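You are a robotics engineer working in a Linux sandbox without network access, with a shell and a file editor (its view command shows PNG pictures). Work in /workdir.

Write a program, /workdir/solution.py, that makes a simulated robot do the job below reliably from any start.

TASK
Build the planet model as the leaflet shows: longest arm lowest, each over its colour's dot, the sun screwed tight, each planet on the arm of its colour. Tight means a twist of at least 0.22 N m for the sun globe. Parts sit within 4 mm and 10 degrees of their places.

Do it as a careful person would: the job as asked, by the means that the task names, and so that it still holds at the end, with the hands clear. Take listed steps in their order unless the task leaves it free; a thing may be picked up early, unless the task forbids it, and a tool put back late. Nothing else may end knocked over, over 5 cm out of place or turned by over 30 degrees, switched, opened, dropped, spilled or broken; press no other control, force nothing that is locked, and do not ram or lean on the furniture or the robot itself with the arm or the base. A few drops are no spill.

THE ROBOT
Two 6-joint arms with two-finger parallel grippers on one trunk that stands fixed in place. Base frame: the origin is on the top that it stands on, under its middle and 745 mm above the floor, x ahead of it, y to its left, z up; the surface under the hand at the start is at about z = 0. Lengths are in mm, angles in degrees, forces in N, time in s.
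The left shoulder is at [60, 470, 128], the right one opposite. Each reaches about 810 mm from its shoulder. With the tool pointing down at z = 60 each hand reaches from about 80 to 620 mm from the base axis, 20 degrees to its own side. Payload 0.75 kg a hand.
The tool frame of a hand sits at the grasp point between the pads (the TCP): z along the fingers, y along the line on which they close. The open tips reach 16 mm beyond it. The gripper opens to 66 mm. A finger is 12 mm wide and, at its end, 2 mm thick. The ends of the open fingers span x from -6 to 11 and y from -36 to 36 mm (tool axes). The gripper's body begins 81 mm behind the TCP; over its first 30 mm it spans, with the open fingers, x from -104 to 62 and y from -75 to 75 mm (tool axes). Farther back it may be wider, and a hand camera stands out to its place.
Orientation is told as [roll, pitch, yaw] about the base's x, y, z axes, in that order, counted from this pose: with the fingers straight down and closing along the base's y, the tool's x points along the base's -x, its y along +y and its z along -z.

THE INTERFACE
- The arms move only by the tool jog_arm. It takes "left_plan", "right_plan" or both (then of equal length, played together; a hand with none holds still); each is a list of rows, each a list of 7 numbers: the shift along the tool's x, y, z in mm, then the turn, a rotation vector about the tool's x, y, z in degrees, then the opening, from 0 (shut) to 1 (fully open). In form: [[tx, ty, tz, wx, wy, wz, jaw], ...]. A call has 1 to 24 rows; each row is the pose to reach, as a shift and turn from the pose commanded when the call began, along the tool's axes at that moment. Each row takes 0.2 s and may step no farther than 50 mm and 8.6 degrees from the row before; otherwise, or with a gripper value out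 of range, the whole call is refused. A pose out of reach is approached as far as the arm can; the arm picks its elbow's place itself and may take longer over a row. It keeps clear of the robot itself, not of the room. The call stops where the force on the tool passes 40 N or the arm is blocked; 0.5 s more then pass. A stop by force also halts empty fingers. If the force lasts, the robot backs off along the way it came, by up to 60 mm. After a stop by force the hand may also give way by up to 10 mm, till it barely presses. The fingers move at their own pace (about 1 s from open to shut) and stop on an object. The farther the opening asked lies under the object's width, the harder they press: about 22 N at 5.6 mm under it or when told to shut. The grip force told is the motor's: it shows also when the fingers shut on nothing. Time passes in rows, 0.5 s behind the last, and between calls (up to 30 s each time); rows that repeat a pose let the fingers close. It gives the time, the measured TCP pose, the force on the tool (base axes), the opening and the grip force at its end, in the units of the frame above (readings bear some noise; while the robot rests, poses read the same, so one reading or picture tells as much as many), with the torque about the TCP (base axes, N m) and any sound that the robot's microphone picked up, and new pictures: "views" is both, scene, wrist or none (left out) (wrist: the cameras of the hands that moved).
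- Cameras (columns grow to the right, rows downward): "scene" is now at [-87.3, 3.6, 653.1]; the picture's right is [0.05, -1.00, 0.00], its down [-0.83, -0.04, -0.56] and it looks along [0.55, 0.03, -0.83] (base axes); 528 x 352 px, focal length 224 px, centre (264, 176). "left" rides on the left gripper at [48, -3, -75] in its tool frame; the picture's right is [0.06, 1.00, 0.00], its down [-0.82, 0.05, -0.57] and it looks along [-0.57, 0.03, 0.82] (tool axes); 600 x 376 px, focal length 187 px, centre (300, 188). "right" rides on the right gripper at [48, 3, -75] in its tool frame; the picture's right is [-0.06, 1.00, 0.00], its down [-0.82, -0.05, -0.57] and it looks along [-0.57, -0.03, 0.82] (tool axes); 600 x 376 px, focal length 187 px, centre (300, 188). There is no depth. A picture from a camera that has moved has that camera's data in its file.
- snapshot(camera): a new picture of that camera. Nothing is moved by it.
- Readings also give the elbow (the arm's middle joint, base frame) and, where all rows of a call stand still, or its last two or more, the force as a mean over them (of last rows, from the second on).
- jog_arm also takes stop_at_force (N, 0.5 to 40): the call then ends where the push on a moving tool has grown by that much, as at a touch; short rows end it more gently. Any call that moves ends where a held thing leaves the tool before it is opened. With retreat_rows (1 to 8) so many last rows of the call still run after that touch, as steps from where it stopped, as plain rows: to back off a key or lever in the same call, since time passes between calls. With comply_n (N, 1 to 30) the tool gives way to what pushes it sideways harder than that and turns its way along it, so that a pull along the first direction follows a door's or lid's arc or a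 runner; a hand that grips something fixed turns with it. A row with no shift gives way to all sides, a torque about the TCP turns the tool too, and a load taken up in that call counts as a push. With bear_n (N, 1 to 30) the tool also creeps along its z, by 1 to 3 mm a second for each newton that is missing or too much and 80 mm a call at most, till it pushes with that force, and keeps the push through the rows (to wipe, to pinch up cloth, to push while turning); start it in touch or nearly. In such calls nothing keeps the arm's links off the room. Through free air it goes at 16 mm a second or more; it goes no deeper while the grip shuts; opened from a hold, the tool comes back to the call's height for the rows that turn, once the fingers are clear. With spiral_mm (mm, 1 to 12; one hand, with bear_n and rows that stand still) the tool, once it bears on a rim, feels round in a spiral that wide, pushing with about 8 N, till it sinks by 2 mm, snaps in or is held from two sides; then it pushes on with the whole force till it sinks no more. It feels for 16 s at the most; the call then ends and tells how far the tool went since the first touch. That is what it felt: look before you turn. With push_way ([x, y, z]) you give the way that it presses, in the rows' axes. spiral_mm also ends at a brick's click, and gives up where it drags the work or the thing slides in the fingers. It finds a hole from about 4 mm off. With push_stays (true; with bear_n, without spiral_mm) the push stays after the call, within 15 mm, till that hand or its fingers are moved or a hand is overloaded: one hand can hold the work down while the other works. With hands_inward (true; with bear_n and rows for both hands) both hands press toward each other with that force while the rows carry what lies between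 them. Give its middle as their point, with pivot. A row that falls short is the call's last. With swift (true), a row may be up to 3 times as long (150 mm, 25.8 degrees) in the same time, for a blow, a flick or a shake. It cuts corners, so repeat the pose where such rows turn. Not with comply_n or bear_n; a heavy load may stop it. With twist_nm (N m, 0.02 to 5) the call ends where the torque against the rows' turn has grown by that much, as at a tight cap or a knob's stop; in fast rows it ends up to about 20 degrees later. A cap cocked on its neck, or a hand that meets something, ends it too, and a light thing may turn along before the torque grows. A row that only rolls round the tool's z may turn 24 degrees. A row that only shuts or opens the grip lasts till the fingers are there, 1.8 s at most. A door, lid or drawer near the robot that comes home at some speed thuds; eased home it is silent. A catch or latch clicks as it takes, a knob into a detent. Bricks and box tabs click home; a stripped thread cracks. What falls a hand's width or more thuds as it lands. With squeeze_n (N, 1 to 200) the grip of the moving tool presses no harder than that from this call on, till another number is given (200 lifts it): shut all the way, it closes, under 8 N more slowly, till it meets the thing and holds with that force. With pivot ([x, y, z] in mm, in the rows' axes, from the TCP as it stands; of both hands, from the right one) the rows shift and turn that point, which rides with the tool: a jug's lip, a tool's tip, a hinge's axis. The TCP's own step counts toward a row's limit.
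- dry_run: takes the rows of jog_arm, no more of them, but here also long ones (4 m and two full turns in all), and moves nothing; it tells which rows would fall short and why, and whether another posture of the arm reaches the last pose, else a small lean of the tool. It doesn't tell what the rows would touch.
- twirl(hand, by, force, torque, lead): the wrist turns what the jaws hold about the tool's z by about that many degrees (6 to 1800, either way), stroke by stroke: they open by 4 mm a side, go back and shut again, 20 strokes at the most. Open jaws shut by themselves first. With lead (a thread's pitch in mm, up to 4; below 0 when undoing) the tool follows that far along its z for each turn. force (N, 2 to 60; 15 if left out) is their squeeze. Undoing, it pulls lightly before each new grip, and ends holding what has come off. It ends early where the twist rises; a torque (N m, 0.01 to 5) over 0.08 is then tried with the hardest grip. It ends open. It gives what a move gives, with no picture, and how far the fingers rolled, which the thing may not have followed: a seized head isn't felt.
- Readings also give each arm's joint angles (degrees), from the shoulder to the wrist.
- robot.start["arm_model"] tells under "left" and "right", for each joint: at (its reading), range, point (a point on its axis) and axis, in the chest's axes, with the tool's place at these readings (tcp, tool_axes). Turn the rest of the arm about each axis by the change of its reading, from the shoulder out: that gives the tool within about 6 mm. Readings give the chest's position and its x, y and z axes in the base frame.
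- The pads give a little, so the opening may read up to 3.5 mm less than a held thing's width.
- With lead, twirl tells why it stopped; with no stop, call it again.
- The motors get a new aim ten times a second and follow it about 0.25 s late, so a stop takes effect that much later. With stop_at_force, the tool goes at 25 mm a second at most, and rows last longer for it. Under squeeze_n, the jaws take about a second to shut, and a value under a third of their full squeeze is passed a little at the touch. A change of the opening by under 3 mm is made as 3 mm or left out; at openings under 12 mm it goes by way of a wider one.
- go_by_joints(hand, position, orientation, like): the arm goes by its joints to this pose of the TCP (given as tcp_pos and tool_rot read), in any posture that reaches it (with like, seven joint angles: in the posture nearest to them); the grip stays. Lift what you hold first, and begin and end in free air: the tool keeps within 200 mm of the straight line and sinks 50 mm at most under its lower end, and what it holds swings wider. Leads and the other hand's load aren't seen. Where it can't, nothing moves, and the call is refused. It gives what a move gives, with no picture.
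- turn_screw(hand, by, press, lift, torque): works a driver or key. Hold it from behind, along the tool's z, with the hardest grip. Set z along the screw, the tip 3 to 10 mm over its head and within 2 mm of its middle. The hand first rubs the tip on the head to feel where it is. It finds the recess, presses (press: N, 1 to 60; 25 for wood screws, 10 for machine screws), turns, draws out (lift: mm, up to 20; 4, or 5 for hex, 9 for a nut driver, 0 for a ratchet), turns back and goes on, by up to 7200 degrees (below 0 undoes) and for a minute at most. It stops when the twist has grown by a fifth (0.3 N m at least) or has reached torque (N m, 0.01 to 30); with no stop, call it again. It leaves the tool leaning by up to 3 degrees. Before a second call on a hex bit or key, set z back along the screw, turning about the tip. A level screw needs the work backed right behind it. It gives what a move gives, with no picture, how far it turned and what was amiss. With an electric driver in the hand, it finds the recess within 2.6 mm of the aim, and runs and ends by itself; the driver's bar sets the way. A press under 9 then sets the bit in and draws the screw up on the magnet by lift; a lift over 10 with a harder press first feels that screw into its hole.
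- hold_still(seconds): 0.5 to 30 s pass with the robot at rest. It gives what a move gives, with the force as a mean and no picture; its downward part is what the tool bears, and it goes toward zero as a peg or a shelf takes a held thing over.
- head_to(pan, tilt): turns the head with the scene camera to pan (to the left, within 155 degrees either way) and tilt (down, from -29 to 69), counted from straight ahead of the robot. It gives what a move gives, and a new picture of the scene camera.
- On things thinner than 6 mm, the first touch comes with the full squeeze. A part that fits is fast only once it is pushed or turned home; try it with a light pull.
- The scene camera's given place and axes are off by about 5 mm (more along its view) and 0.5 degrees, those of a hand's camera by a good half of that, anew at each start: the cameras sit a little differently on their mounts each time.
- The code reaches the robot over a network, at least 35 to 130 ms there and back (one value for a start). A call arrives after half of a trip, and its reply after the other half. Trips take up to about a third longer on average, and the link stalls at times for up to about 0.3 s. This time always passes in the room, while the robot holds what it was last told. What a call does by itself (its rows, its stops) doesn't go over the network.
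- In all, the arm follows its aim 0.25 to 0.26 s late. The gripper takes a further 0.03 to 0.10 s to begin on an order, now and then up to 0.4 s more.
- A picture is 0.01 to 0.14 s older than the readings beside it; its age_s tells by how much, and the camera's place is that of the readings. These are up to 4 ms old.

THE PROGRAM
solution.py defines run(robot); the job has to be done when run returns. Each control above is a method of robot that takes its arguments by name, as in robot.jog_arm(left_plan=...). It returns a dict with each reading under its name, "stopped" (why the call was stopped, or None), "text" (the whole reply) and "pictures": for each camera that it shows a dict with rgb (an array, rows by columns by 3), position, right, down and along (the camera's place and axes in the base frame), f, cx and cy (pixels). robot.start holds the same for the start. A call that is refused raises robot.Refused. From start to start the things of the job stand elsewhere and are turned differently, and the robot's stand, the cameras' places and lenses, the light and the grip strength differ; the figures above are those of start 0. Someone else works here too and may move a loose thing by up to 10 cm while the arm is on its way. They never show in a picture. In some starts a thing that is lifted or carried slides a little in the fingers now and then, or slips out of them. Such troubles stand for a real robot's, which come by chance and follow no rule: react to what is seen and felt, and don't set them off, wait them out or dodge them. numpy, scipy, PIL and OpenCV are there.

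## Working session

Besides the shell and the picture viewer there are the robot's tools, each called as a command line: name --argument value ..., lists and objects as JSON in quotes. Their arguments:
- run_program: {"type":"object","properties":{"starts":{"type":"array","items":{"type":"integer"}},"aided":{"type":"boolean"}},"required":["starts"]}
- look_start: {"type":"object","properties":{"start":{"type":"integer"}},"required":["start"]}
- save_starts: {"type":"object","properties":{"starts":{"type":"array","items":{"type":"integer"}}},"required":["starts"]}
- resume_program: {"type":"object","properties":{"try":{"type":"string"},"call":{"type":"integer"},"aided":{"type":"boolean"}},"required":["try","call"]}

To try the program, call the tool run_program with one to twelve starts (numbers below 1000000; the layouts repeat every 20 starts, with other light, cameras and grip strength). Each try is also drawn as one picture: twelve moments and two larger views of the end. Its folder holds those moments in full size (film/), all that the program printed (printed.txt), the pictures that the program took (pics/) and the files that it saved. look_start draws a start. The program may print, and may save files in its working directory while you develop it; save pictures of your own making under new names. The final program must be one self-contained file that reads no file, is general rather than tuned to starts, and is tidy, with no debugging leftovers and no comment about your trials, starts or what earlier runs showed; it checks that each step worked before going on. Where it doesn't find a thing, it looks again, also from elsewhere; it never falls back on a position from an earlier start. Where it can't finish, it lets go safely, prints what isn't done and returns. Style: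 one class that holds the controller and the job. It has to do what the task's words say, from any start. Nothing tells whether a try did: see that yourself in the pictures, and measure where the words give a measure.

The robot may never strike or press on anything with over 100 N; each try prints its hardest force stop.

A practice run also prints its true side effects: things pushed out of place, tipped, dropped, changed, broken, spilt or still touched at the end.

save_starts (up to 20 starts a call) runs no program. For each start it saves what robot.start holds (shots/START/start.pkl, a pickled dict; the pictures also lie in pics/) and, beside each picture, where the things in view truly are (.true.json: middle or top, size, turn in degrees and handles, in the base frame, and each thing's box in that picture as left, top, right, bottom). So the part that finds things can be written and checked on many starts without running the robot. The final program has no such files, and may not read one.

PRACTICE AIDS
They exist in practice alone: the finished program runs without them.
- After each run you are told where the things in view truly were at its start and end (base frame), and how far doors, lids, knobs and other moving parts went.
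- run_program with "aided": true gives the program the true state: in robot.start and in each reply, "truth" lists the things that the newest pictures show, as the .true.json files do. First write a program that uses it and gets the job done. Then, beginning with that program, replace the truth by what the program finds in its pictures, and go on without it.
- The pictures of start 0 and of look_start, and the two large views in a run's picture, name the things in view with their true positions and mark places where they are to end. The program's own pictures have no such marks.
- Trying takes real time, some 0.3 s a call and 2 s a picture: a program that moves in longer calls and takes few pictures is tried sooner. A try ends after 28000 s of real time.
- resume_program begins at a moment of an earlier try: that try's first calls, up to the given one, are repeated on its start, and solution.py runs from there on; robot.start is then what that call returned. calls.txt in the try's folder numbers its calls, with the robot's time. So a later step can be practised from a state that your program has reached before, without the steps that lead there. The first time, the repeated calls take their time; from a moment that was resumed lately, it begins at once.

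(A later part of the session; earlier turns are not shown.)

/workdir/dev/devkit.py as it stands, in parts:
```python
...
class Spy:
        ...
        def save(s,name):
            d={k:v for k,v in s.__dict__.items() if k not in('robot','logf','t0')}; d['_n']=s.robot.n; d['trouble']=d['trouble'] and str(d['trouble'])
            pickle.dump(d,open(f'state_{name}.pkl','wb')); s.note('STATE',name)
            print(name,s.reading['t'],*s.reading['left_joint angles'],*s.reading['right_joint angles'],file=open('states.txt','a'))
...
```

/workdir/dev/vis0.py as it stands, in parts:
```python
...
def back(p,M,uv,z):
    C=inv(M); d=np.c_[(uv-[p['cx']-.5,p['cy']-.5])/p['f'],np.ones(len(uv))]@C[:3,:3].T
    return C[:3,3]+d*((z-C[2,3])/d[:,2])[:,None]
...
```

```bash
cd /workdir && cat > tmp/rec.py <<'EOF'
import glob, os, re, sys
import numpy as np
from PIL import Image, ImageDraw
def align(s):
    d=f'runs/074_start{s}'
    pics={}
    for f in glob.glob(d+'/pics/*.png'):
        pics[int(os.path.basename(f).split('_')[0])]=f
    snaps=[int(l.split()[0]) for l in open(d+'/calls.txt') if 'snapshot' in l or 'head_to' in l]
    O=120
    cost=np.full((len(snaps),O),1e9); back=np.zeros((len(snaps),O),int)
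    for i,c in enumerate(snaps):
        for o in range(O):
            miss=0 if c+o in pics else 30
            if i==0: cost[i,o]=miss+o
            else:
                prev=cost[i-1,:o+1]+np.where(np.arange(o+1)==o,0,1+0.2*(o-np.arange(o+1))**1.5)
                back[i,o]=prev.argmin(); cost[i,o]=prev.min()+miss
    o=cost[-1].argmin(); offs=[]
    for i in range(len(snaps)-1,-1,-1):
        offs.append(o); o=back[i,o]
    offs=offs[::-1]
    return pics,snaps,offs
def row(s,c,before=2,after=2):
    pics,snaps,offs=align(s)
    o=int(np.interp(c,snaps,offs))
    keys=sorted(pics)
    b=[k for k in keys if k<=c+o][-before:]; a=[k for k in keys if k>c+o][:after]
    ims=[]
    for k in b+a:
        im=Image.open(pics[k]).convert('RGB').resize((480,301))
        ImageDraw.Draw(im).text((4,4),f'{s} c{c} pic {k} '+('before' if k in b else 'after'),fill=(255,0,0))
        ims.append(np.array(im))
    return np.hstack(ims)
A=[(5021,57),(5089,257),(5089,485),(5110,264),(5176,461)]
B=[(5197,46),(5089,533),(5089,546),(2046,591),(2046,616)]
C=[(5043,543),(5043,616),(5043,1061)]
for n,L in (('A',A),('B',B),('C',C)):
    Image.fromarray(np.vstack([row(*x) for x in L])).save(f'tmp/rec_{n}.png')
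EOF
python tmp/rec.py; sed -n 2017,2086p solution.py; sed -n 2151,2254p solution.py; sed -n 535,620p runs/074_start5043/calls.txt | tr '\n' '|'
```

```text
    def roll(self, hand, angle, **options):
        """Turns the wrist alone, clockwise as seen from above; returns the twist that it then holds."""
        steps = np.linspace(0, angle, int(abs(angle) / 7.5) + 2)[1:]
        self.send(hand, [self.command[hand] + np.eye(6)[5] * step for step in steps], **options)
        return self.reading[hand + "_ft_torque"][2]

    def straddle_sun(self, hand):
        """Puts the open fingers round the sun with the wrist wound back; returns how far the sun is above its seat."""
        def wound_back(centre):
            return frame(centre + UP * 7, tool_turn(azimuth(centre - SHOULDER[hand]) + STROKE / 2, 0))

        self.grip(hand, 64, squeeze_n=200)
        if norm(self.tool(hand)[:3, 3] - self.base[:3, 3] - UP * self.mounted[SUN][2, 3]) > 22:
            self.hover(hand, wound_back(apply(self.base, self.mounted[SUN][:3, 3])), 48)
            if self.update_base(self.look(hand)) > 5:
                raise Trouble("the base has been moved")
            self.glide(hand, wound_back(apply(self.base, self.mounted[SUN][:3, 3] + UP * 4)), 6)
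        self.roll(hand, -STROKE / 2 - self.joints(hand)[5])
        view = self.look(hand)
        self.update_base(view)
        guess = self.base @ raised(self.mounted[SUN], 2.5)
        pose, support = self.fit([view], solids_of(SUN)[:1], guess, [1, 1, 4, *FIXED], (7, 4, 2, 1.5))
        if support < 0.4:
            del self.mounted[SUN]
            raise Trouble("the sun isn't on the stud")
        self.settle(hand, wound_back(pose[:3, 3]), (0, 0, 7), 0.6, 1.5, 1.0, 4)
        return (inv(self.base) @ pose)[2, 3] - self.mounted[SUN][2, 3]

    def screw_sun(self, hand):
        """Runs the sun down its thread with a light grip that would slip, then tightens it."""
        gap, stiff, idle = np.inf, False, []
        for _ in range(16):
            before, gap = gap, self.straddle_sun(hand)
            if stiff and gap > 2.5:
                # stiff so far above its seat, the sun is cocked on its thread: undo it by a stroke
                self.roll(hand, STROKE)
                self.grip(hand, 0)
                self.roll(hand, -STROKE)
                gap, stiff = np.inf, False
            elif stiff or gap > before - 0.3:
                stiff = False
                if self.tighten(hand, np.clip(np.median(idle or [0.08]), 0.03, 0.15)) and self.straddle_sun(hand) < 2.5:
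                    self.tight = True
                    return self.let_go(hand)
            else:
                self.grip(hand, 0, squeeze_n=7)
                try:
                    idle += [self.roll(hand, STROKE / 2, twist_nm=0.1) for _ in range(2)]
                except Trouble:
                    stiff = True
        raise Trouble("the sun doesn't get tight")

    def tighten(self, hand, idle):
        """Turns the sun in small steps, bearing down so that the base stays; returns whether it reached its twist.

        `idle` is what the wrist's torque reads while the sun runs freely.
        """
        self.grip(hand, 0)
        self.sink(hand, 8, step=2.0)
        twists, turned, loaded = [0.0], 0.0, 0.0
        while turned < STROKE and loaded < 36 and np.mean(twists[-2:]) < TWIST:
            step = np.clip((TWIST - twists[-1]) * 20, 1.5, 7)
            twists.append(self.roll(hand, step) - idle)
            turned, loaded = turned + step, loaded + step * (twists[-1] > 0.12)
        self.roll(hand, -1.5)
        self.sink(hand, -0.5)
        return np.mean(twists[-2:]) > TWIST - 0.05

    # ------------------------------------------------------------------ the job

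    def advance(self, part):
        """One step toward having a part mounted."""
        if not self.ready:
            return self.get_ready()
        hand, handy = next(iter(self.held), None), self.overreach(self.base).max() <= self.leeway
        if hand and (not self.carries(part) or (handy and not self.lost_base and not self.well_held(hand))):
            return self.put_down(self.use(hand))
        if self.lost_base:
            return self.look_at_base(self.use(hand or self.nearest_hands(self.base[:3, 3])[0]))
        if part in self.mounted:
            return self.screw_sun(self.use(self.nearest_hands(self.base[:3, 3] - [0, 35, 0])[0]))
        if not handy:
            return self.move_base()
        if hand is None:
            wanted = next((other for other, pose in self.loose.items() if self.on_post(pose)), part)
            return self.fetch(wanted) if wanted in self.loose else self.search_for(wanted)
        return (self.mount_arm if part[0] == "arm" else self.mount_globe)(self.use(hand))

    def recover(self):
        """After a trouble: gets both hands into free air and finds out what they hold."""
        for hand in SHOULDER:
            if hand in self.held and self.held[hand][0] == BASE:
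                self.leave_base(hand)
            if self.opening(hand) < 4:
                self.unhold(hand)
            if hand not in self.held and self.jaw[hand] == 0:
                self.grip(hand, self.opening(hand) + 10, squeeze_n=200)
            height = self.tool(hand)[2, 3]
            if height < 180:
                clear = self.above(hand, self.joints(hand), max(160 - height, 30))
                self.glide(hand, self.true_pose(hand, clear), 8, rest=1)
            if hand in self.held:
                self.see_held(hand, self.look(hand))
        self.take_command()

    def done(self, part):
        return part in self.mounted and (part != SUN or self.tight)

    def attempt(self, step, *arguments):
        """Recovers from the last trouble, if there was one, and does a step; returns whether that went well."""
        try:
            if self.trouble:
                self.recover()
            self.trouble = None
            step(*arguments)
        except (Trouble, self.robot.Refused, np.linalg.LinAlgError) as trouble:
            self.trouble, self.failures = trouble, self.failures + 1
        return self.trouble is None

    def install(self, part):
        """Works on a part until it is mounted, or gives up after too many troubles; returns whether it is done."""
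        self.failures = 0
        for _ in range(30):
            if self.done(part) or self.failures > 10:
                break
            self.attempt(self.advance, part)
        if not self.done(part):
            print(f"Gave up on {name_of(part)}: {self.trouble or 'no grip serves to mount it'}")
        return self.done(part)

    def review(self):
        """Looks the model over from three sides and takes globes that aren't in their places off the list."""
        if "right" not in self.held:
            self.grip("right", 66)
        if self.lost_base:
            self.look_at_base(self.use("right"))
        views = self.look_at(self.use("right"), self.base[:3, 3] + UP * HEX_TOP, (0, 50, -50), 25, 260)
        supports = {part: [] for part in self.mounted if part[0] == "globe"}
        for view in views:
            self.update_base(view)
            for part in supports:
                seat = self.base @ self.mounted[part]
                pose, support = self.fit([view], solids_of(part)[:-1], seat, [1, 1, 1, *FIXED], (4, 2, 1.5))
                supports[part].append(support * (norm(pose[:3, 3] - seat[:3, 3]) < 5))
        for part, values in supports.items():
            if len(values) > 1 and max(values) < 0.15:
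                del self.mounted[part]
                self.tight &= part != SUN

    def stand_clear(self):
        """Lays down what a hand still holds and takes both hands away."""
        for hand in list(self.held):
            self.put_down(hand)
        for hand in SHOULDER:
            self.park(hand)

    def build(self):
        """Does the whole job and tells what is left undone."""
        for _ in range(2):
            if not all(self.install(part) for part in PARTS if part not in PLANETS):
                break
            for part in PLANETS:
                self.install(part)
            if self.attempt(self.review) and all(map(self.done, PARTS)):
                break
        for _ in range(4):
            if self.attempt(self.stand_clear):
                break
        left = [name_of(part) for part in PARTS if not self.done(part)]
        print("Not done: " + ", ".join(left) if left else "The planet model is built.")


def run(robot):
    PlanetModelBuilder(robot).build()
535 934.7 s jog_arm|536 939.1 s jog_arm|537 943.4 s jog_arm|538 943.5 s snapshot|539 945.0 s jog_arm|540 946.3 s jog_arm|541 948.5 s jog_arm|542 953.4 s jog_arm|543 954.2 s go_by_joints|544 955.0 s go_by_joints|545 956.7 s jog_arm|546 959.3 s jog_arm|547 959.4 s snapshot|548 961.0 s jog_arm|549 961.9 s jog_arm|550 962.7 s jog_arm|551 964.1 s jog_arm|552 965.7 s jog_arm|553 966.5 s jog_arm|554 967.3 s jog_arm|555 968.1 s jog_arm|556 969.0 s jog_arm|557 969.8 s jog_arm|558 970.6 s jog_arm|559 971.4 s jog_arm|560 972.2 s jog_arm|561 973.1 s jog_arm|562 973.9 s jog_arm|563 974.8 s jog_arm|564 975.6 s jog_arm|565 976.4 s jog_arm|566 977.2 s jog_arm|567 978.0 s jog_arm|568 978.9 s jog_arm|569 979.7 s jog_arm|570 980.5 s jog_arm|571 981.3 s jog_arm|572 982.1 s jog_arm|573 983.0 s jog_arm|574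 983.8 s jog_arm|575 984.6 s jog_arm|576 985.4 s jog_arm|577 986.2 s jog_arm|578 987.0 s jog_arm|579 987.9 s jog_arm|580 988.7 s jog_arm|581 989.5 s jog_arm|582 990.3 s jog_arm|583 991.1 s jog_arm|584 992.0 s jog_arm|585 992.8 s jog_arm|586 993.6 s jog_arm|587 994.4 s jog_arm|588 995.3 s jog_arm|589 996.1 s jog_arm|590 997.1 s jog_arm|591 997.9 s jog_arm|592 998.7 s jog_arm|593 999.5 s jog_arm|594 1000.4 s jog_arm|595 1001.2 s jog_arm|596 1002.1 s jog_arm|597 1003.3 s jog_arm|598 1005.4 s jog_arm|599 1009.8 s jog_arm|600 1014.2 s jog_arm|601 1014.3 s snapshot|602 1015.9 s jog_arm|603 1018.3 s jog_arm|604 1023.5 s jog_arm|605 1027.9 s jog_arm|606 1029.8 s jog_arm|607 1034.2 s jog_arm|608 1038.4 s jog_arm|609 1038.5 s snapshot|610 1040.0 s jog_arm|611 1040.8 s jog_arm|612 1042.0 s jog_arm|613 1042.9 s jog_arm|614 1045.3 s jog_arm|615 1046.7 s jog_arm|616 1047.5 s go_by_joints|617 1048.3 s go_by_joints|618 1050.0 s jog_arm|619 1051.0 s jog_arm|620 1051.1 s snapshot|
```

View /workdir/tmp/rec_A.png

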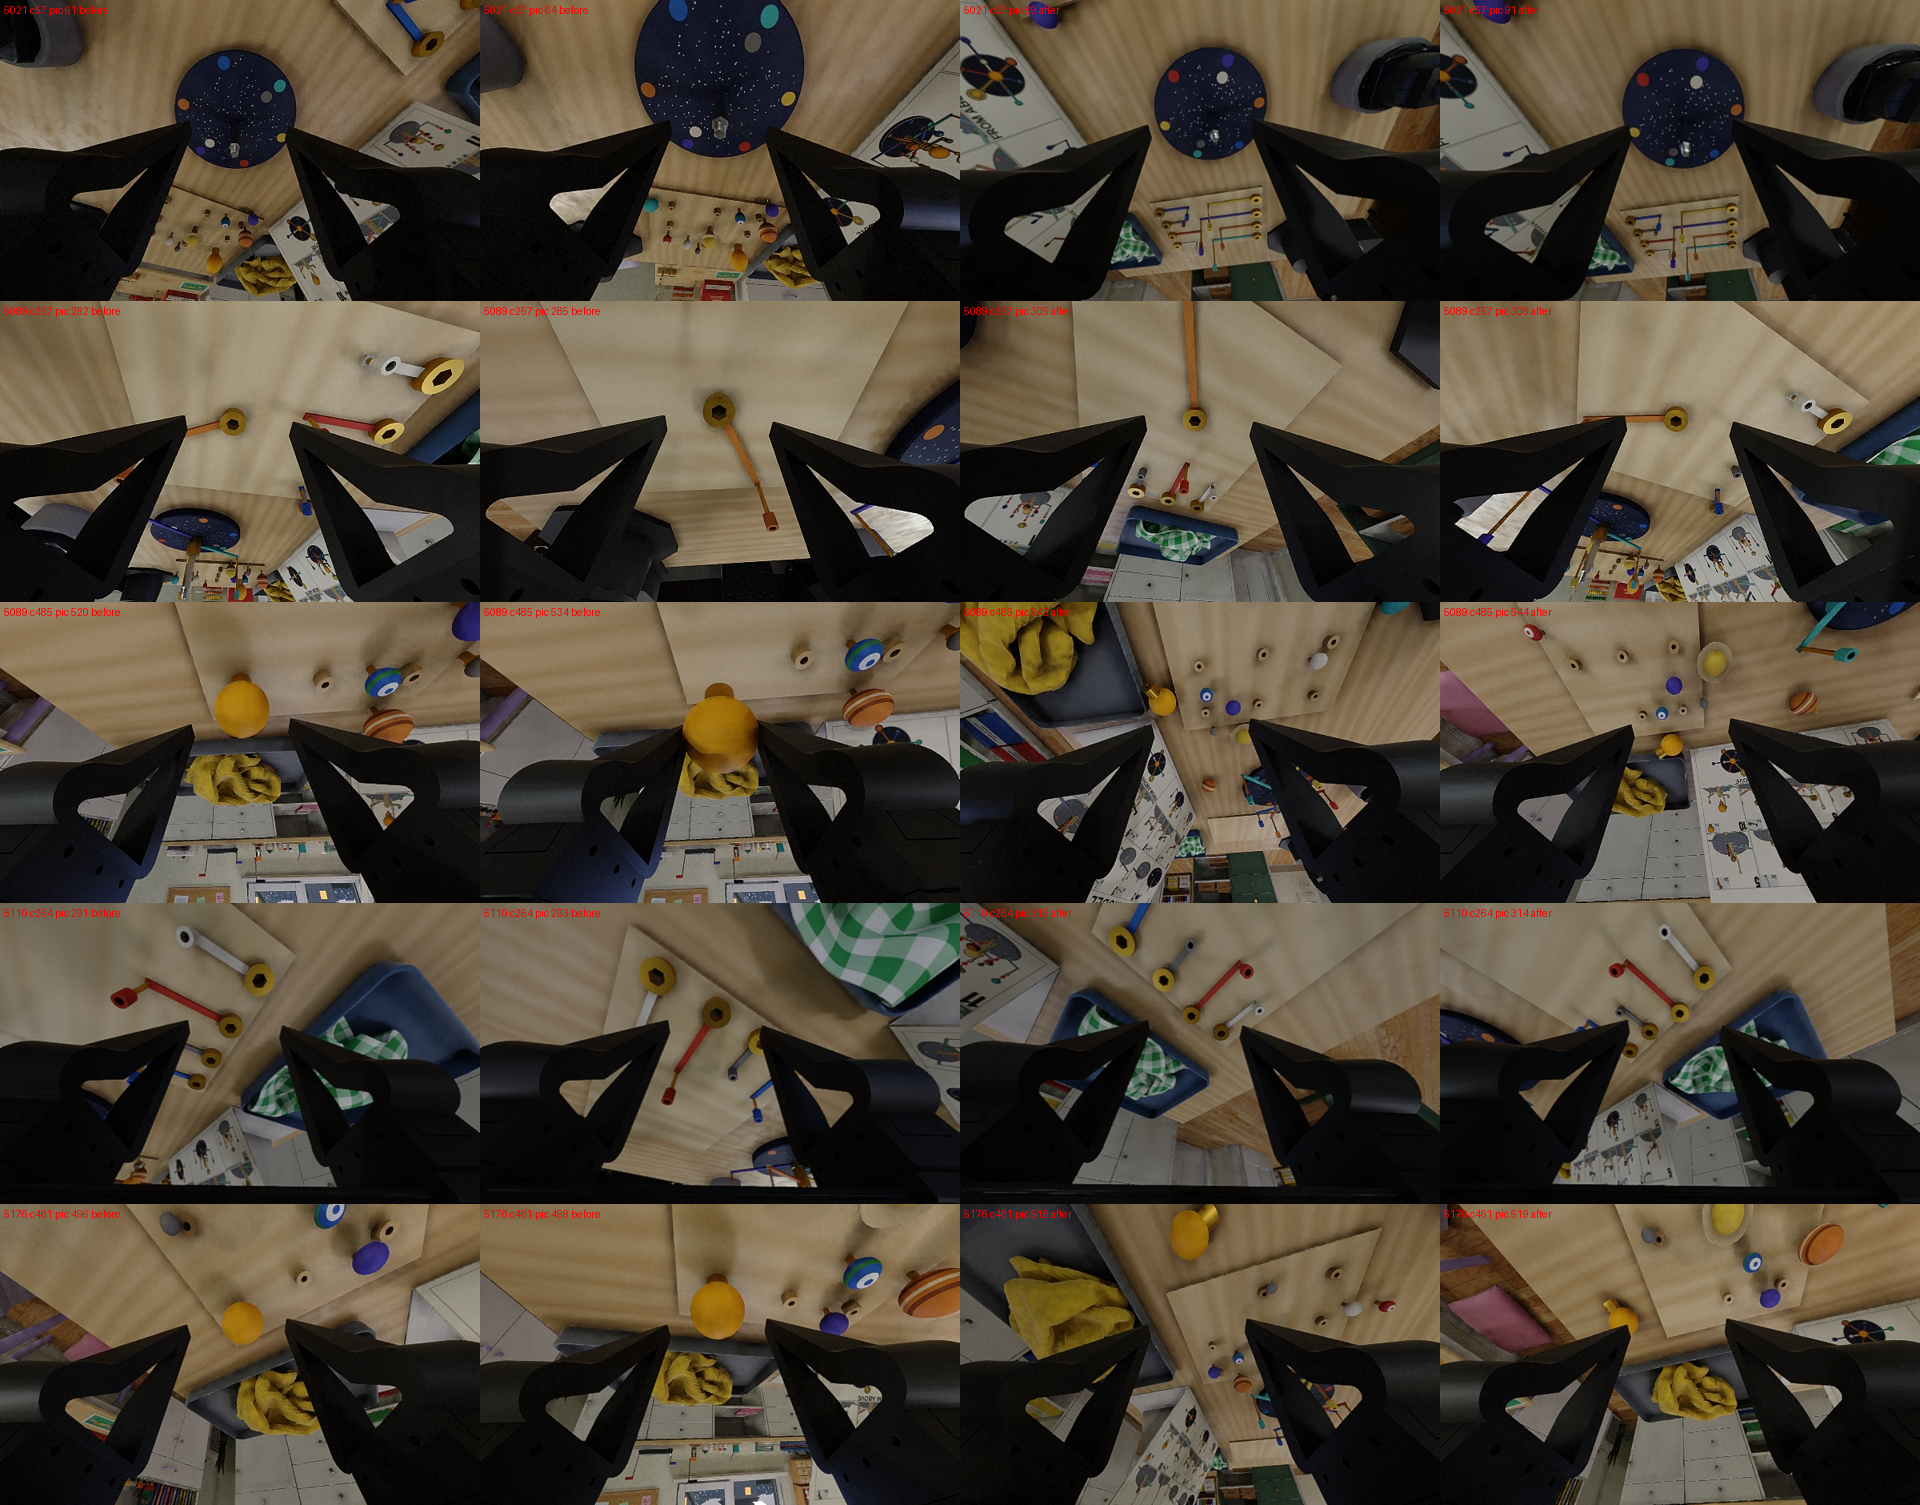

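View /workdir/tmp/rec_B.png

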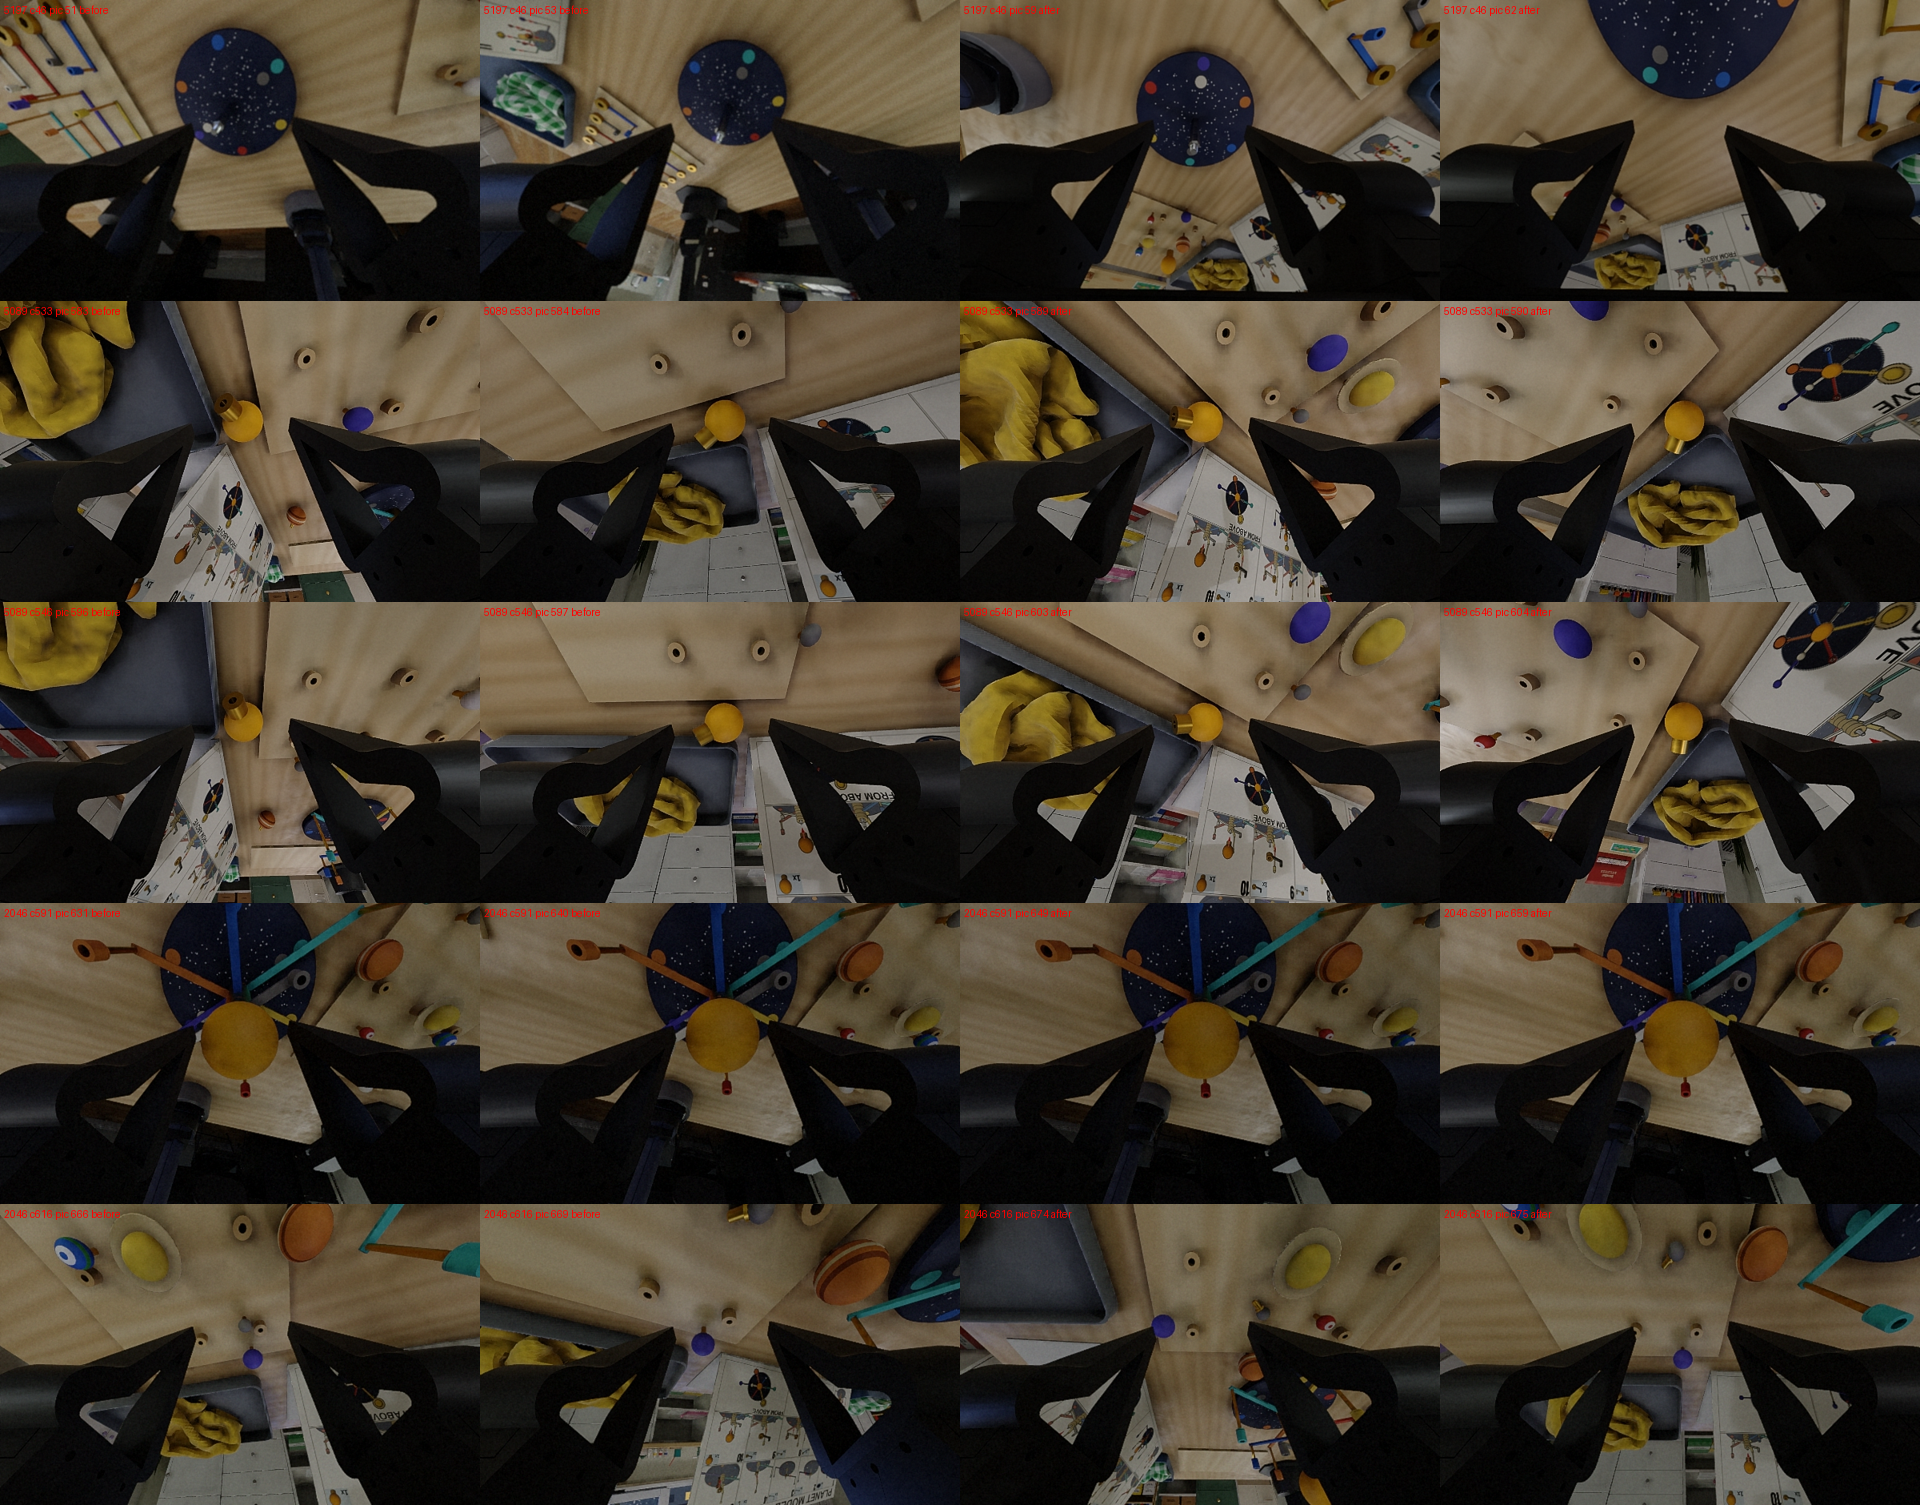

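View /workdir/tmp/rec_C.png

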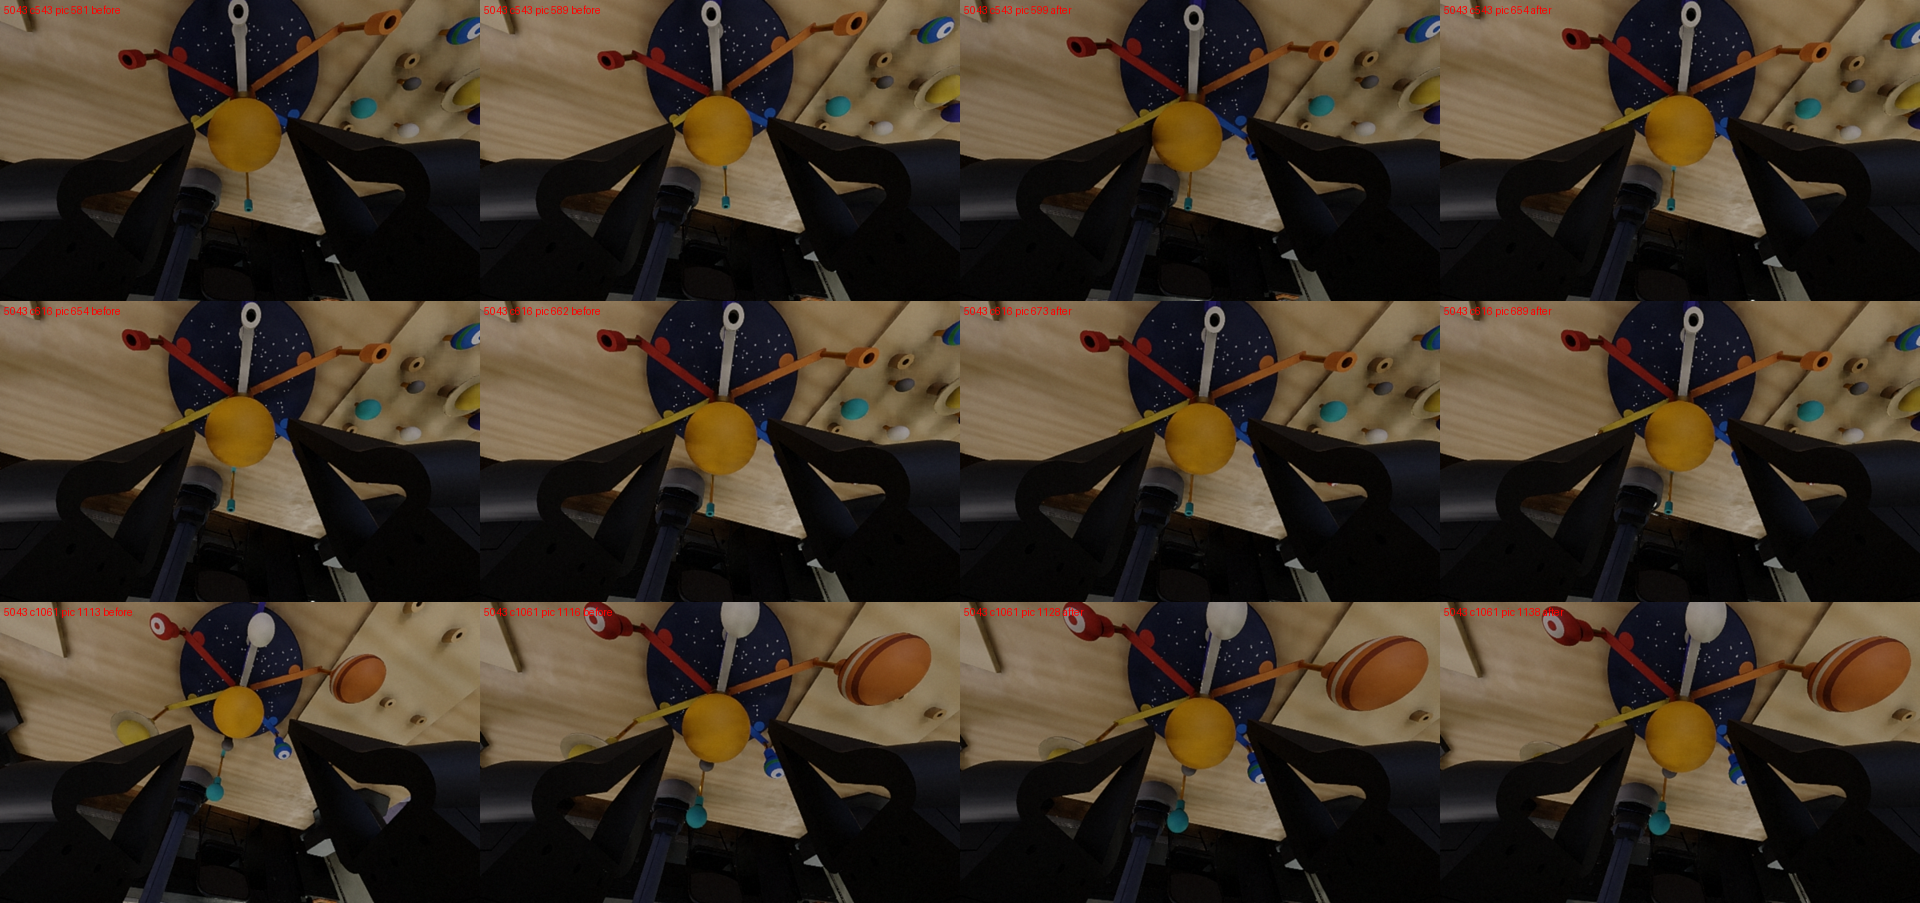

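```bash
cd /workdir && ls runs/074_start5089/film && python - <<'EOF'
from PIL import Image, ImageDraw
import numpy as np
d='runs/074_start5089/pics/'
names=['517_right','518_right','543_right','544_right','1151_right','1154_right']
ims=[]
for n in names:
    im=Image.open(d+n+'.png').convert('RGB').resize((900,564),Image.LANCZOS)
    ImageDraw.Draw(im).text((4,4),n,fill=(255,0,0)); ims.append(np.array(im))
Image.fromarray(np.vstack([np.hstack(ims[i:i+2]) for i in (0,2,4)])).save('tmp/rec_D.png')
EOF
```

```text
00_0s.png
01_51s.png
02_109s.png
03_189s.png
04_295s.png
05_462s.png
06_703s.png
07_866s.png
08_1070s.png
09_1321s.png
10_1627s.png
11_1949s.png
```

View /workdir/tmp/rec_D.png

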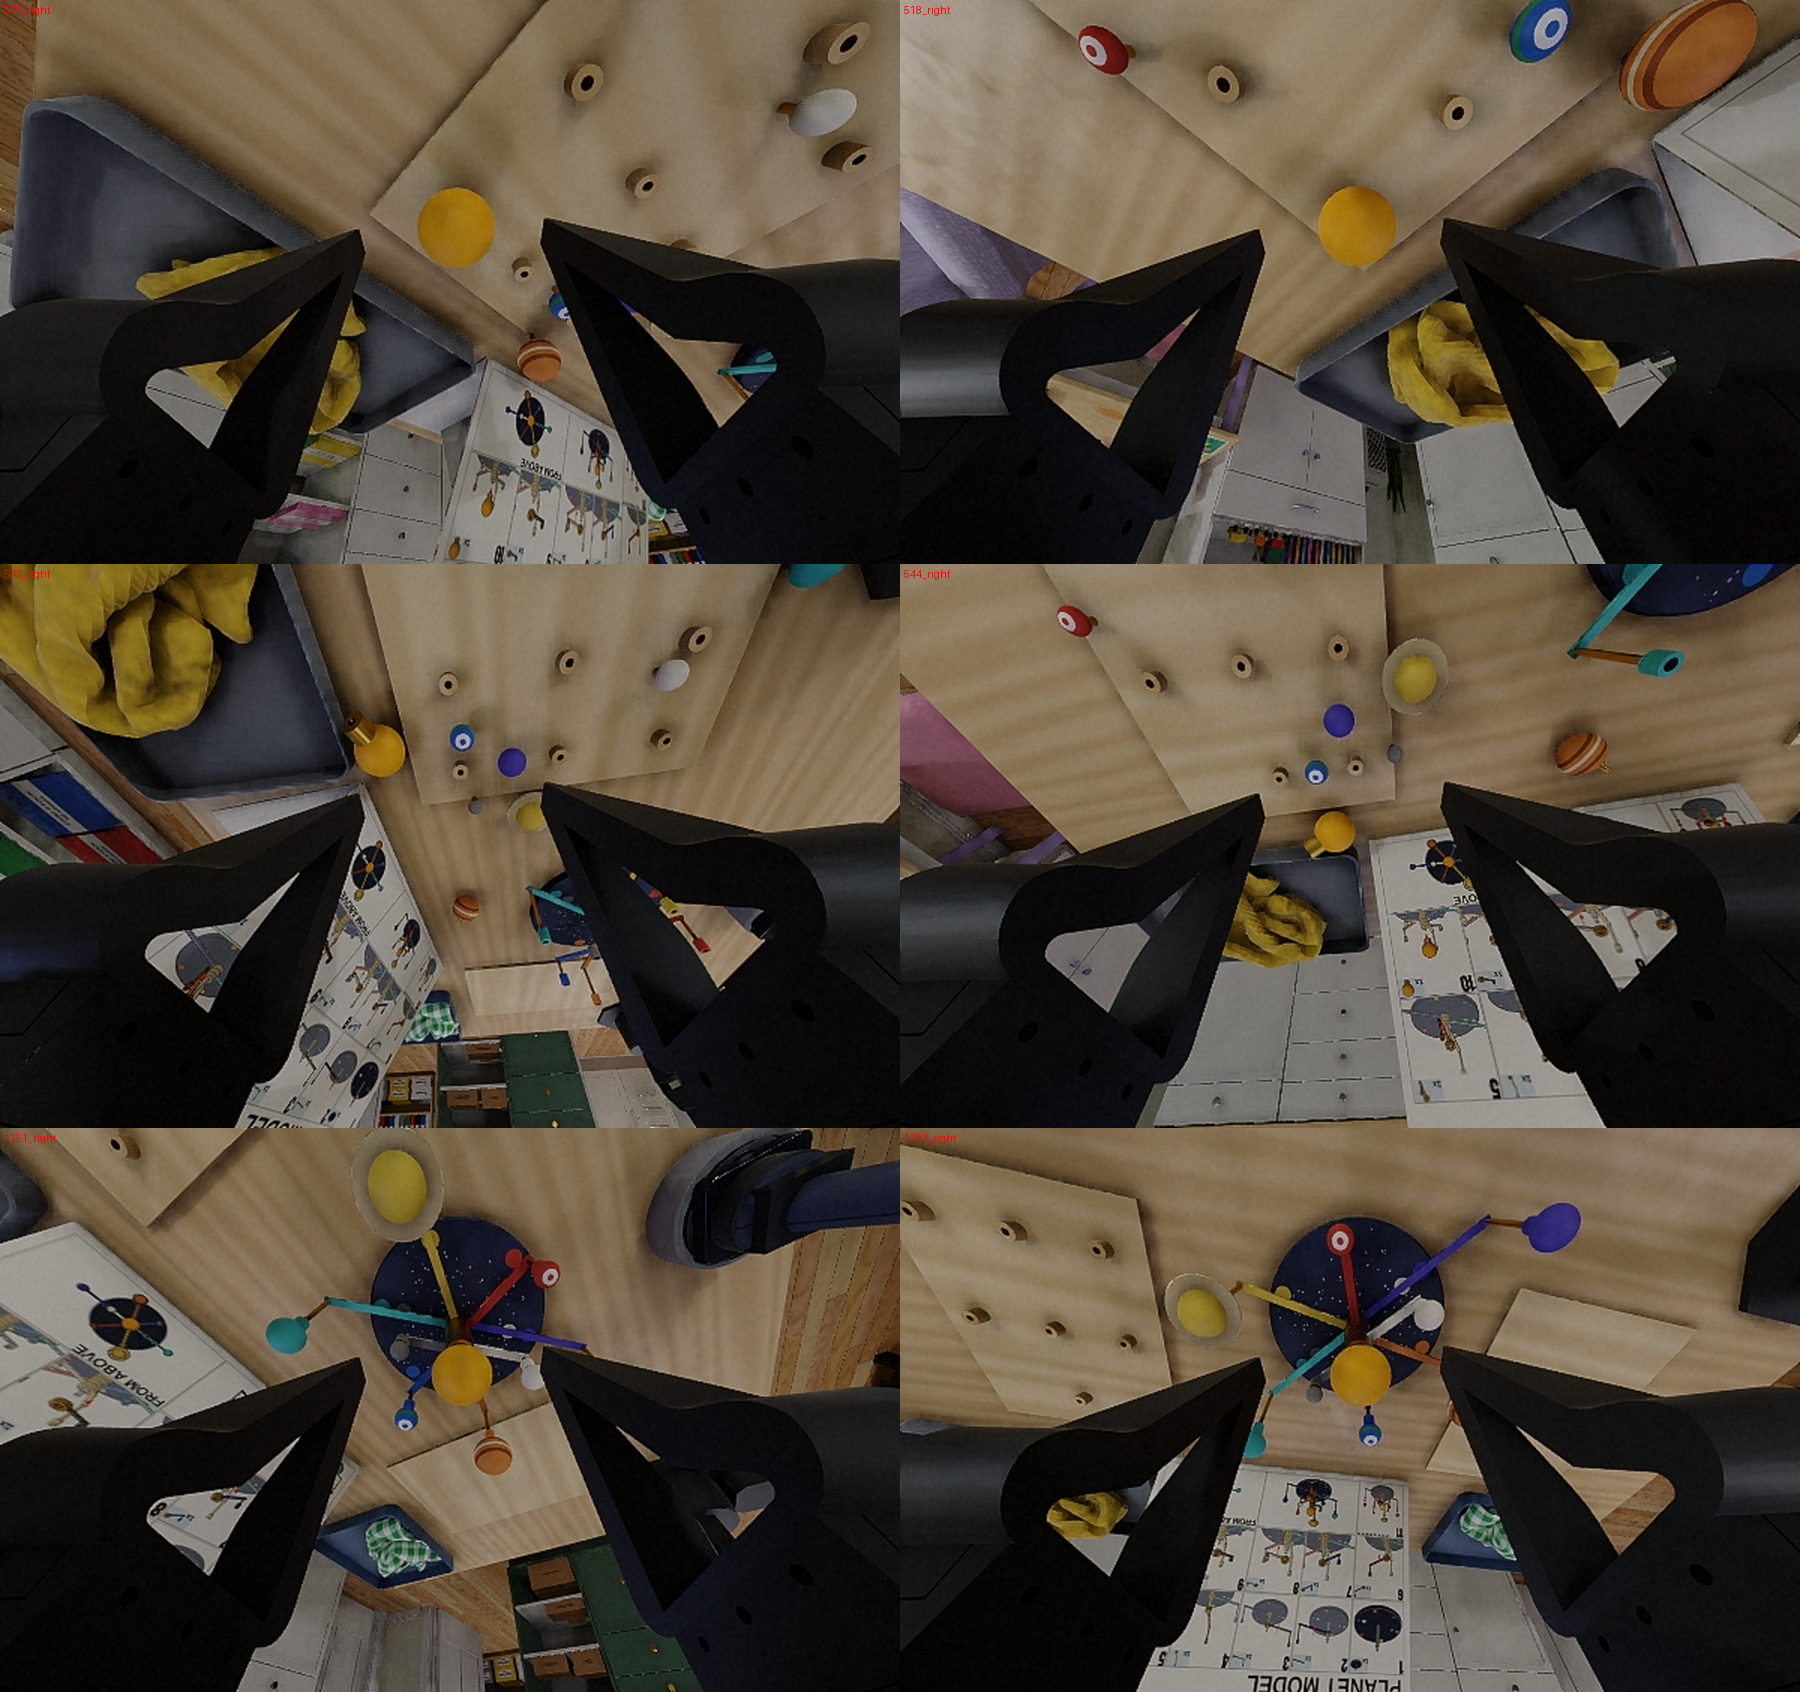

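```bash
cd /workdir && sed -n 1,86p solution.py; sed -n 1284,1305p solution.py; sed -n 1799,1858p solution.py; grep -n "self.tight" solution.py; ls shots | tr '\n' ' '
```

```text
"""Builds the planet model: eight arms on the post, the sun on top, a planet on each arm.

Lengths are in mm and angles in degrees. Poses are 4 x 4 matrices.
"""
import re
from contextlib import suppress
from itertools import product

import cv2
import numpy as np
from numpy.linalg import inv, norm
from scipy import ndimage
from scipy.optimize import least_squares
from scipy.spatial.transform import Rotation

UP = np.array([0.0, 0.0, 1.0])
# the spread of three values that a fit is to leave alone
FIXED = (0.01, 0.01, 0.01)
JOINTS = [0, 1, 3, 4, 5, 6]
# how far each joint misses its aim when it is nudged
JOINT_SCATTER = np.array([0.06, 0.12, 0.15, 0.1, 0.12, 0.12])
SHOULDER = {"left": np.array([60.0, 470.0, 128.0]), "right": np.array([60.0, -470.0, 128.0])}
# within this distance of a shoulder or the mast, the hand may meet the robot's own body
NEAR_BODY = 215.0
# how far from a shoulder's axis the fingers have to stay
SHOULDER_ROOM = 127.0
# places (x, distance from the middle) by which a hand can go round the mast
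DETOURS = [(240, 280), (340, 180)]
# sections of a finger in the tool's axes: z, from x, to x, from y, to y (y from the pad outward)
FINGER = [(16, -2, 9, 0, 1.5), (-48, -26, 28, 2, 26), (-81, -21, 21, 2, 27)]
# the outline of an open finger's end as the hand's camera sees it, and the x at which the pads grip best
FINGERTIP = np.array([[-8.4, 33, -24], [-1.65, 33, 16], [8.65, 33, 16], [14.55, 39.8, -8]])
FINGERTIPS, PAD_MIDDLE = np.array([FINGERTIP, FINGERTIP[::-1] * [1, -1, 1]]), 2.0
# the gripper as boxes (from, to) in the tool's axes, mirrored in y; the first five ride with the fingers
GRIPPER = np.array([
    [[-3, 0, 8], [9.5, 4, 16]], [[-6, 0, 0], [12, 6, 8]], [[-11, 0, -16], [16, 12, 0]], [[-19, 0, -32], [22, 19, -16]],
    [[-26, 0, -81], [28, 27, -32]], [[-22, 0, -105], [22, 75, -81]], [[20, 0, -95], [62, 14, -72]],
    [[-110, 0, -135], [-20, 28, -90]], [[-42, 0, -240], [42, 42, -100]]], float)
# turn of the view, its slant from the vertical, its distance, and the sideways tip of the hand
CALIBRATION_VIEWS = [(0, 30, 330, 0), (-55, 25, 300, 10), (-100, 15, 270, -8), (-30, 45, 330, -15),
                     (0, 15, 260, 0), (35, 45, 330, 15), (100, 15, 270, 8), (55, 25, 300, -10)]

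TABLE_MIDDLE = (310.0, 20.0, 0.0)
DISC_RADIUS, DISC_TOP = 100.0, 18.0
HEX_TOP, POST_TOP = 102.0, 119.0
BOARD_TOP, HOLDER_TOP = 8.0, 22.0
# half the size of the kit's two boards, the holders on the globes' board and the hubs' places on the arms' board
BOARD = np.array([150.0, 120.0])
HOLDERS = np.array([[x, y, HOLDER_TOP] for x in (-100, 0, 100) for y in (-80, 0, 80)])
SLOTS = {"yellow": (-129, -87), "purple": (-129, -29), "orange": (-129, 29), "teal": (-129, 87),
         "blue": (129, -87), "grey": (129, -29), "red": (129, 29), "white": (129, 87)}
DOT_RADIUS = 8.8
# colour: (direction on the disc, distance of the dot from the post, colour of the dot)
DOTS = {
    "purple": (0, 86, (60, 45, 120)), "teal": (180, 86, (55, 140, 135)),
    "yellow": (120, 86, (160, 140, 50)), "orange": (300, 86, (165, 95, 45)),
    "red": (60, 86, (150, 45, 35)), "blue": (240, 86, (35, 80, 150)),
    "white": (0, 62, (170, 165, 150)), "grey": (180, 62, (100, 95, 90)),
}

# colour: (distance from the hub to the cup, height of the cup's rim), lowest arm first
ARMS = {"purple": (156, 94.8), "teal": (140, 83.6), "yellow": (124, 72.5), "orange": (108, 61.3),
        "red": (92, 50.2), "blue": (79, 39.0), "white": (66, 27.9), "grey": (53, 16.7)}
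HUB_RADIUS, HUB_HEIGHT, HUB_FLATS, BORE_RADIUS = 13.9, 11.0, 24.2, 7.08
CUP_RADIUS, CUP_HEIGHT = 5.75, 14.0
# colour: radius
GLOBES = {"purple": 13.5, "teal": 14.0, "yellow": 16.4, "orange": 19.5, "red": 8.9, "blue": 11.45, "white": 10.9,
          "grey": 7.95, "sun": 24.0}
PEG_LENGTH, NECK_LENGTH, NECK_RADIUS, RING_RADIUS = 12.0, 14.9, 11.3, 27.0
# the wrist's stroke in screwing, and the twist (N m) that the sun is tightened to
STROKE, TWIST = 280.0, 0.33
# how far from its arm's direction the hand may stand off a planet's cup, to keep clear of the sun
APPROACH = {"grey": 45, "white": 95, "blue": 105}
BASE, SUN = ("base", "dark"), ("globe", "sun")
PLANETS = [("globe", colour) for colour in reversed(ARMS)]
HANDS = {"arm": "left", "globe": "right"}
PARTS = [("arm", colour) for colour in ARMS] + [SUN] + PLANETS
# material: (hue, its spread, least saturation), with the disc's white dot as neutral
HUES = {"purple": (82, 11, 0.55), "teal": (178, 16, 0.35), "yellow": (-83.5, 5, 0.55), "orange": (-57, 8, 0.55),
        "red": (-11, 15, 0.5), "blue": (135, 16, 0.5), "brass": (-72, 17, 0.65), "sun": (-77.5, 7, 1.45),
        "green": (180, 40, 0.4)}
RIMS = ("rim", "far rim")
# the globes that aren't of one colour, and the colours of such materials
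SKINS = {"red": "mars", "blue": "earth"}
MARKINGS = {"mars": ["red", "white"], "earth": ["blue", "white", "green"], "dome": ["yellow"]}

    def ground_under(part, pose):
        return DISC_TOP if part == BASE else float(np.clip(lowest(part, pose), -3, DISC_TOP))

    @staticmethod
    def in_holder(part, pose):
        return part[0] == "globe" and abs(pose[2, 3] - GLOBES[part[1]] - HOLDER_TOP) < 3.5 and tilt(pose) < 20

    def grips(self, part, pose):
        """Ways to take a part: (cost, tool pose, width of what is gripped, whether it can be mounted from there)."""
        if part == BASE:
            return self.base_grips(pose)
        return (self.arm_grips if part[0] == "arm" else self.globe_grips)(part[1], pose)

    def base_grips(self, pose):
        """The base is taken by the free part of its post or by the sun."""
        top = DISC_TOP + HUB_HEIGHT * sum(other[0] == "arm" for other in self.mounted)
        height, width = ((self.mounted[SUN][2, 3] - 9, 2 * GLOBES["sun"]) if SUN in self.mounted
                         else (max(top + 2.5, 70), 12 if top < 95 else 8))
        for way, lean in product(range(30, 360, 60), (0, -15, 15, 30, 45)):
            yield 0.1 * abs(lean), backed(pose @ frame(UP * height, tool_turn(way, lean)), 16), width, True

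    @staticmethod
    def move_base(self):
        """Brings the base to a place where both hands can work on it."""
        for hand in self.nearest_hands(self.base[:3, 3]):
            if hand in self.held:
                continue
            self.grip(self.use(hand), 66)
            self.look_at_base(hand)
            for stand, (tool, width, opening) in product(self.good_stands(), self.picks(hand, BASE, True)):
                change, grip = inv(self.base) @ stand, inv(tool) @ self.base
                way = [raised(self.base @ frame(change[:3, 3] * share, rotvec(change) * share) @ inv(grip), 30)
                       for share in np.linspace(0, 1, 7)]
                angles = [self.posture(hand, pose, 4.0) for pose in way + [backed(stand @ inv(grip), 40)]]
                if all(each is not None for each in angles) and abs(np.diff(angles, axis=0)).max() < 60:
                    return self.shift_base(hand, tool, width, opening, way)
        raise Trouble("the base is out of reach")

    def shift_base(self, hand, tool, width, opening, way):
        """Takes hold of the base and brings it to the end of a way: carried if it has to turn, otherwise slid."""
        before = self.base
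        if self.update_base(self.approach(hand, BASE, tool)) > 8:
            raise Trouble("the base has been moved")
        self.grip(hand, opening)
        self.close_on(hand, BASE, self.base, self.base @ inv(before) @ tool, width)
        self.tight = False
        if norm(rotvec(inv(way[0]) @ way[-1])) > 12:
            self.carry_base(hand, way)
        goal = raised(way[-1], self.tool(hand)[2, 3] - way[-1][2, 3])
        if norm((goal - self.tool(hand))[:3, 3]) > 5:
            self.glide(hand, goal, 3, rest=2)
        self.let_go(hand, 16)
        self.grip(hand, 66)
        self.look_at_base(hand)
        self.leeway = np.clip(self.overreach(self.base).max() + 5, 24, self.leeway + 10)

    def leave_base(self, hand):
        """Sets the held base down where it is; fingers that have lost it rise clear of its post instead."""
        if self.opening(hand) < 4:
            self.unhold(hand)
            self.rise(hand, 60)
        else:
            self.sink(hand, (self.tool(hand) @ self.held[hand][1])[2, 3], step=3.0)
            self.unhold(hand)

    def carry_base(self, hand, way):
        """Lifts the held base just clear of the table, follows a way of tool poses and sets it down.

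        The shoulder can't rise under that weight, so the way is kept from leading toward it.
        """
        grip, wrists = self.held[hand][1], np.array([wrist_of(hand, pose) * [1, 1, 0] for pose in way])
        shifts = unit(wrists) * np.maximum.accumulate(norm(wrists, axis=1))[:, None] - wrists
        way = [frame(shift) @ pose for shift, pose in zip(shifts, way)]
        self.follow(hand, np.linspace(self.joints(hand), self.needed_posture(hand, way[0]), 6)[1:], rest=2)
        more = np.clip(16 - (self.tool(hand) @ grip)[2, 3], 0, 20)
        path = [self.above(hand, self.needed_posture(hand, pose), more) for pose in way]
        self.follow(hand, np.linspace(self.joints(hand), path[0], 4)[1:])
        self.follow(hand, np.vstack([np.linspace(start, end, 5)[1:] for start, end in zip(path, path[1:])]), rest=2)
        self.follow(hand, np.linspace(path[-1], self.needed_posture(hand, raised(way[-1], -30), 0.0), 8)[1:], rest=2)

    # ------------------------------------------------------------------ mounting

299:        self.ready, self.tight = False, False
1496:        excess = [210 - base[0, 3], (left - 510) * arms_left, (right - 500) * (not self.tight)]
1822:        self.tight = False
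2058:                if self.tighten(hand, np.clip(np.median(idle or [0.08]), 0.03, 0.15)) and self.straddle_sun(hand) < 2.5:
2059:                    self.tight = True
2187:        return part in self.mounted and (part != SUN or self.tight)
2228:                self.tight &= part != SUN
0 1 10 11 12 13 14 15 16 17 18 19 2 3 4 5 6 7 8 9 
```

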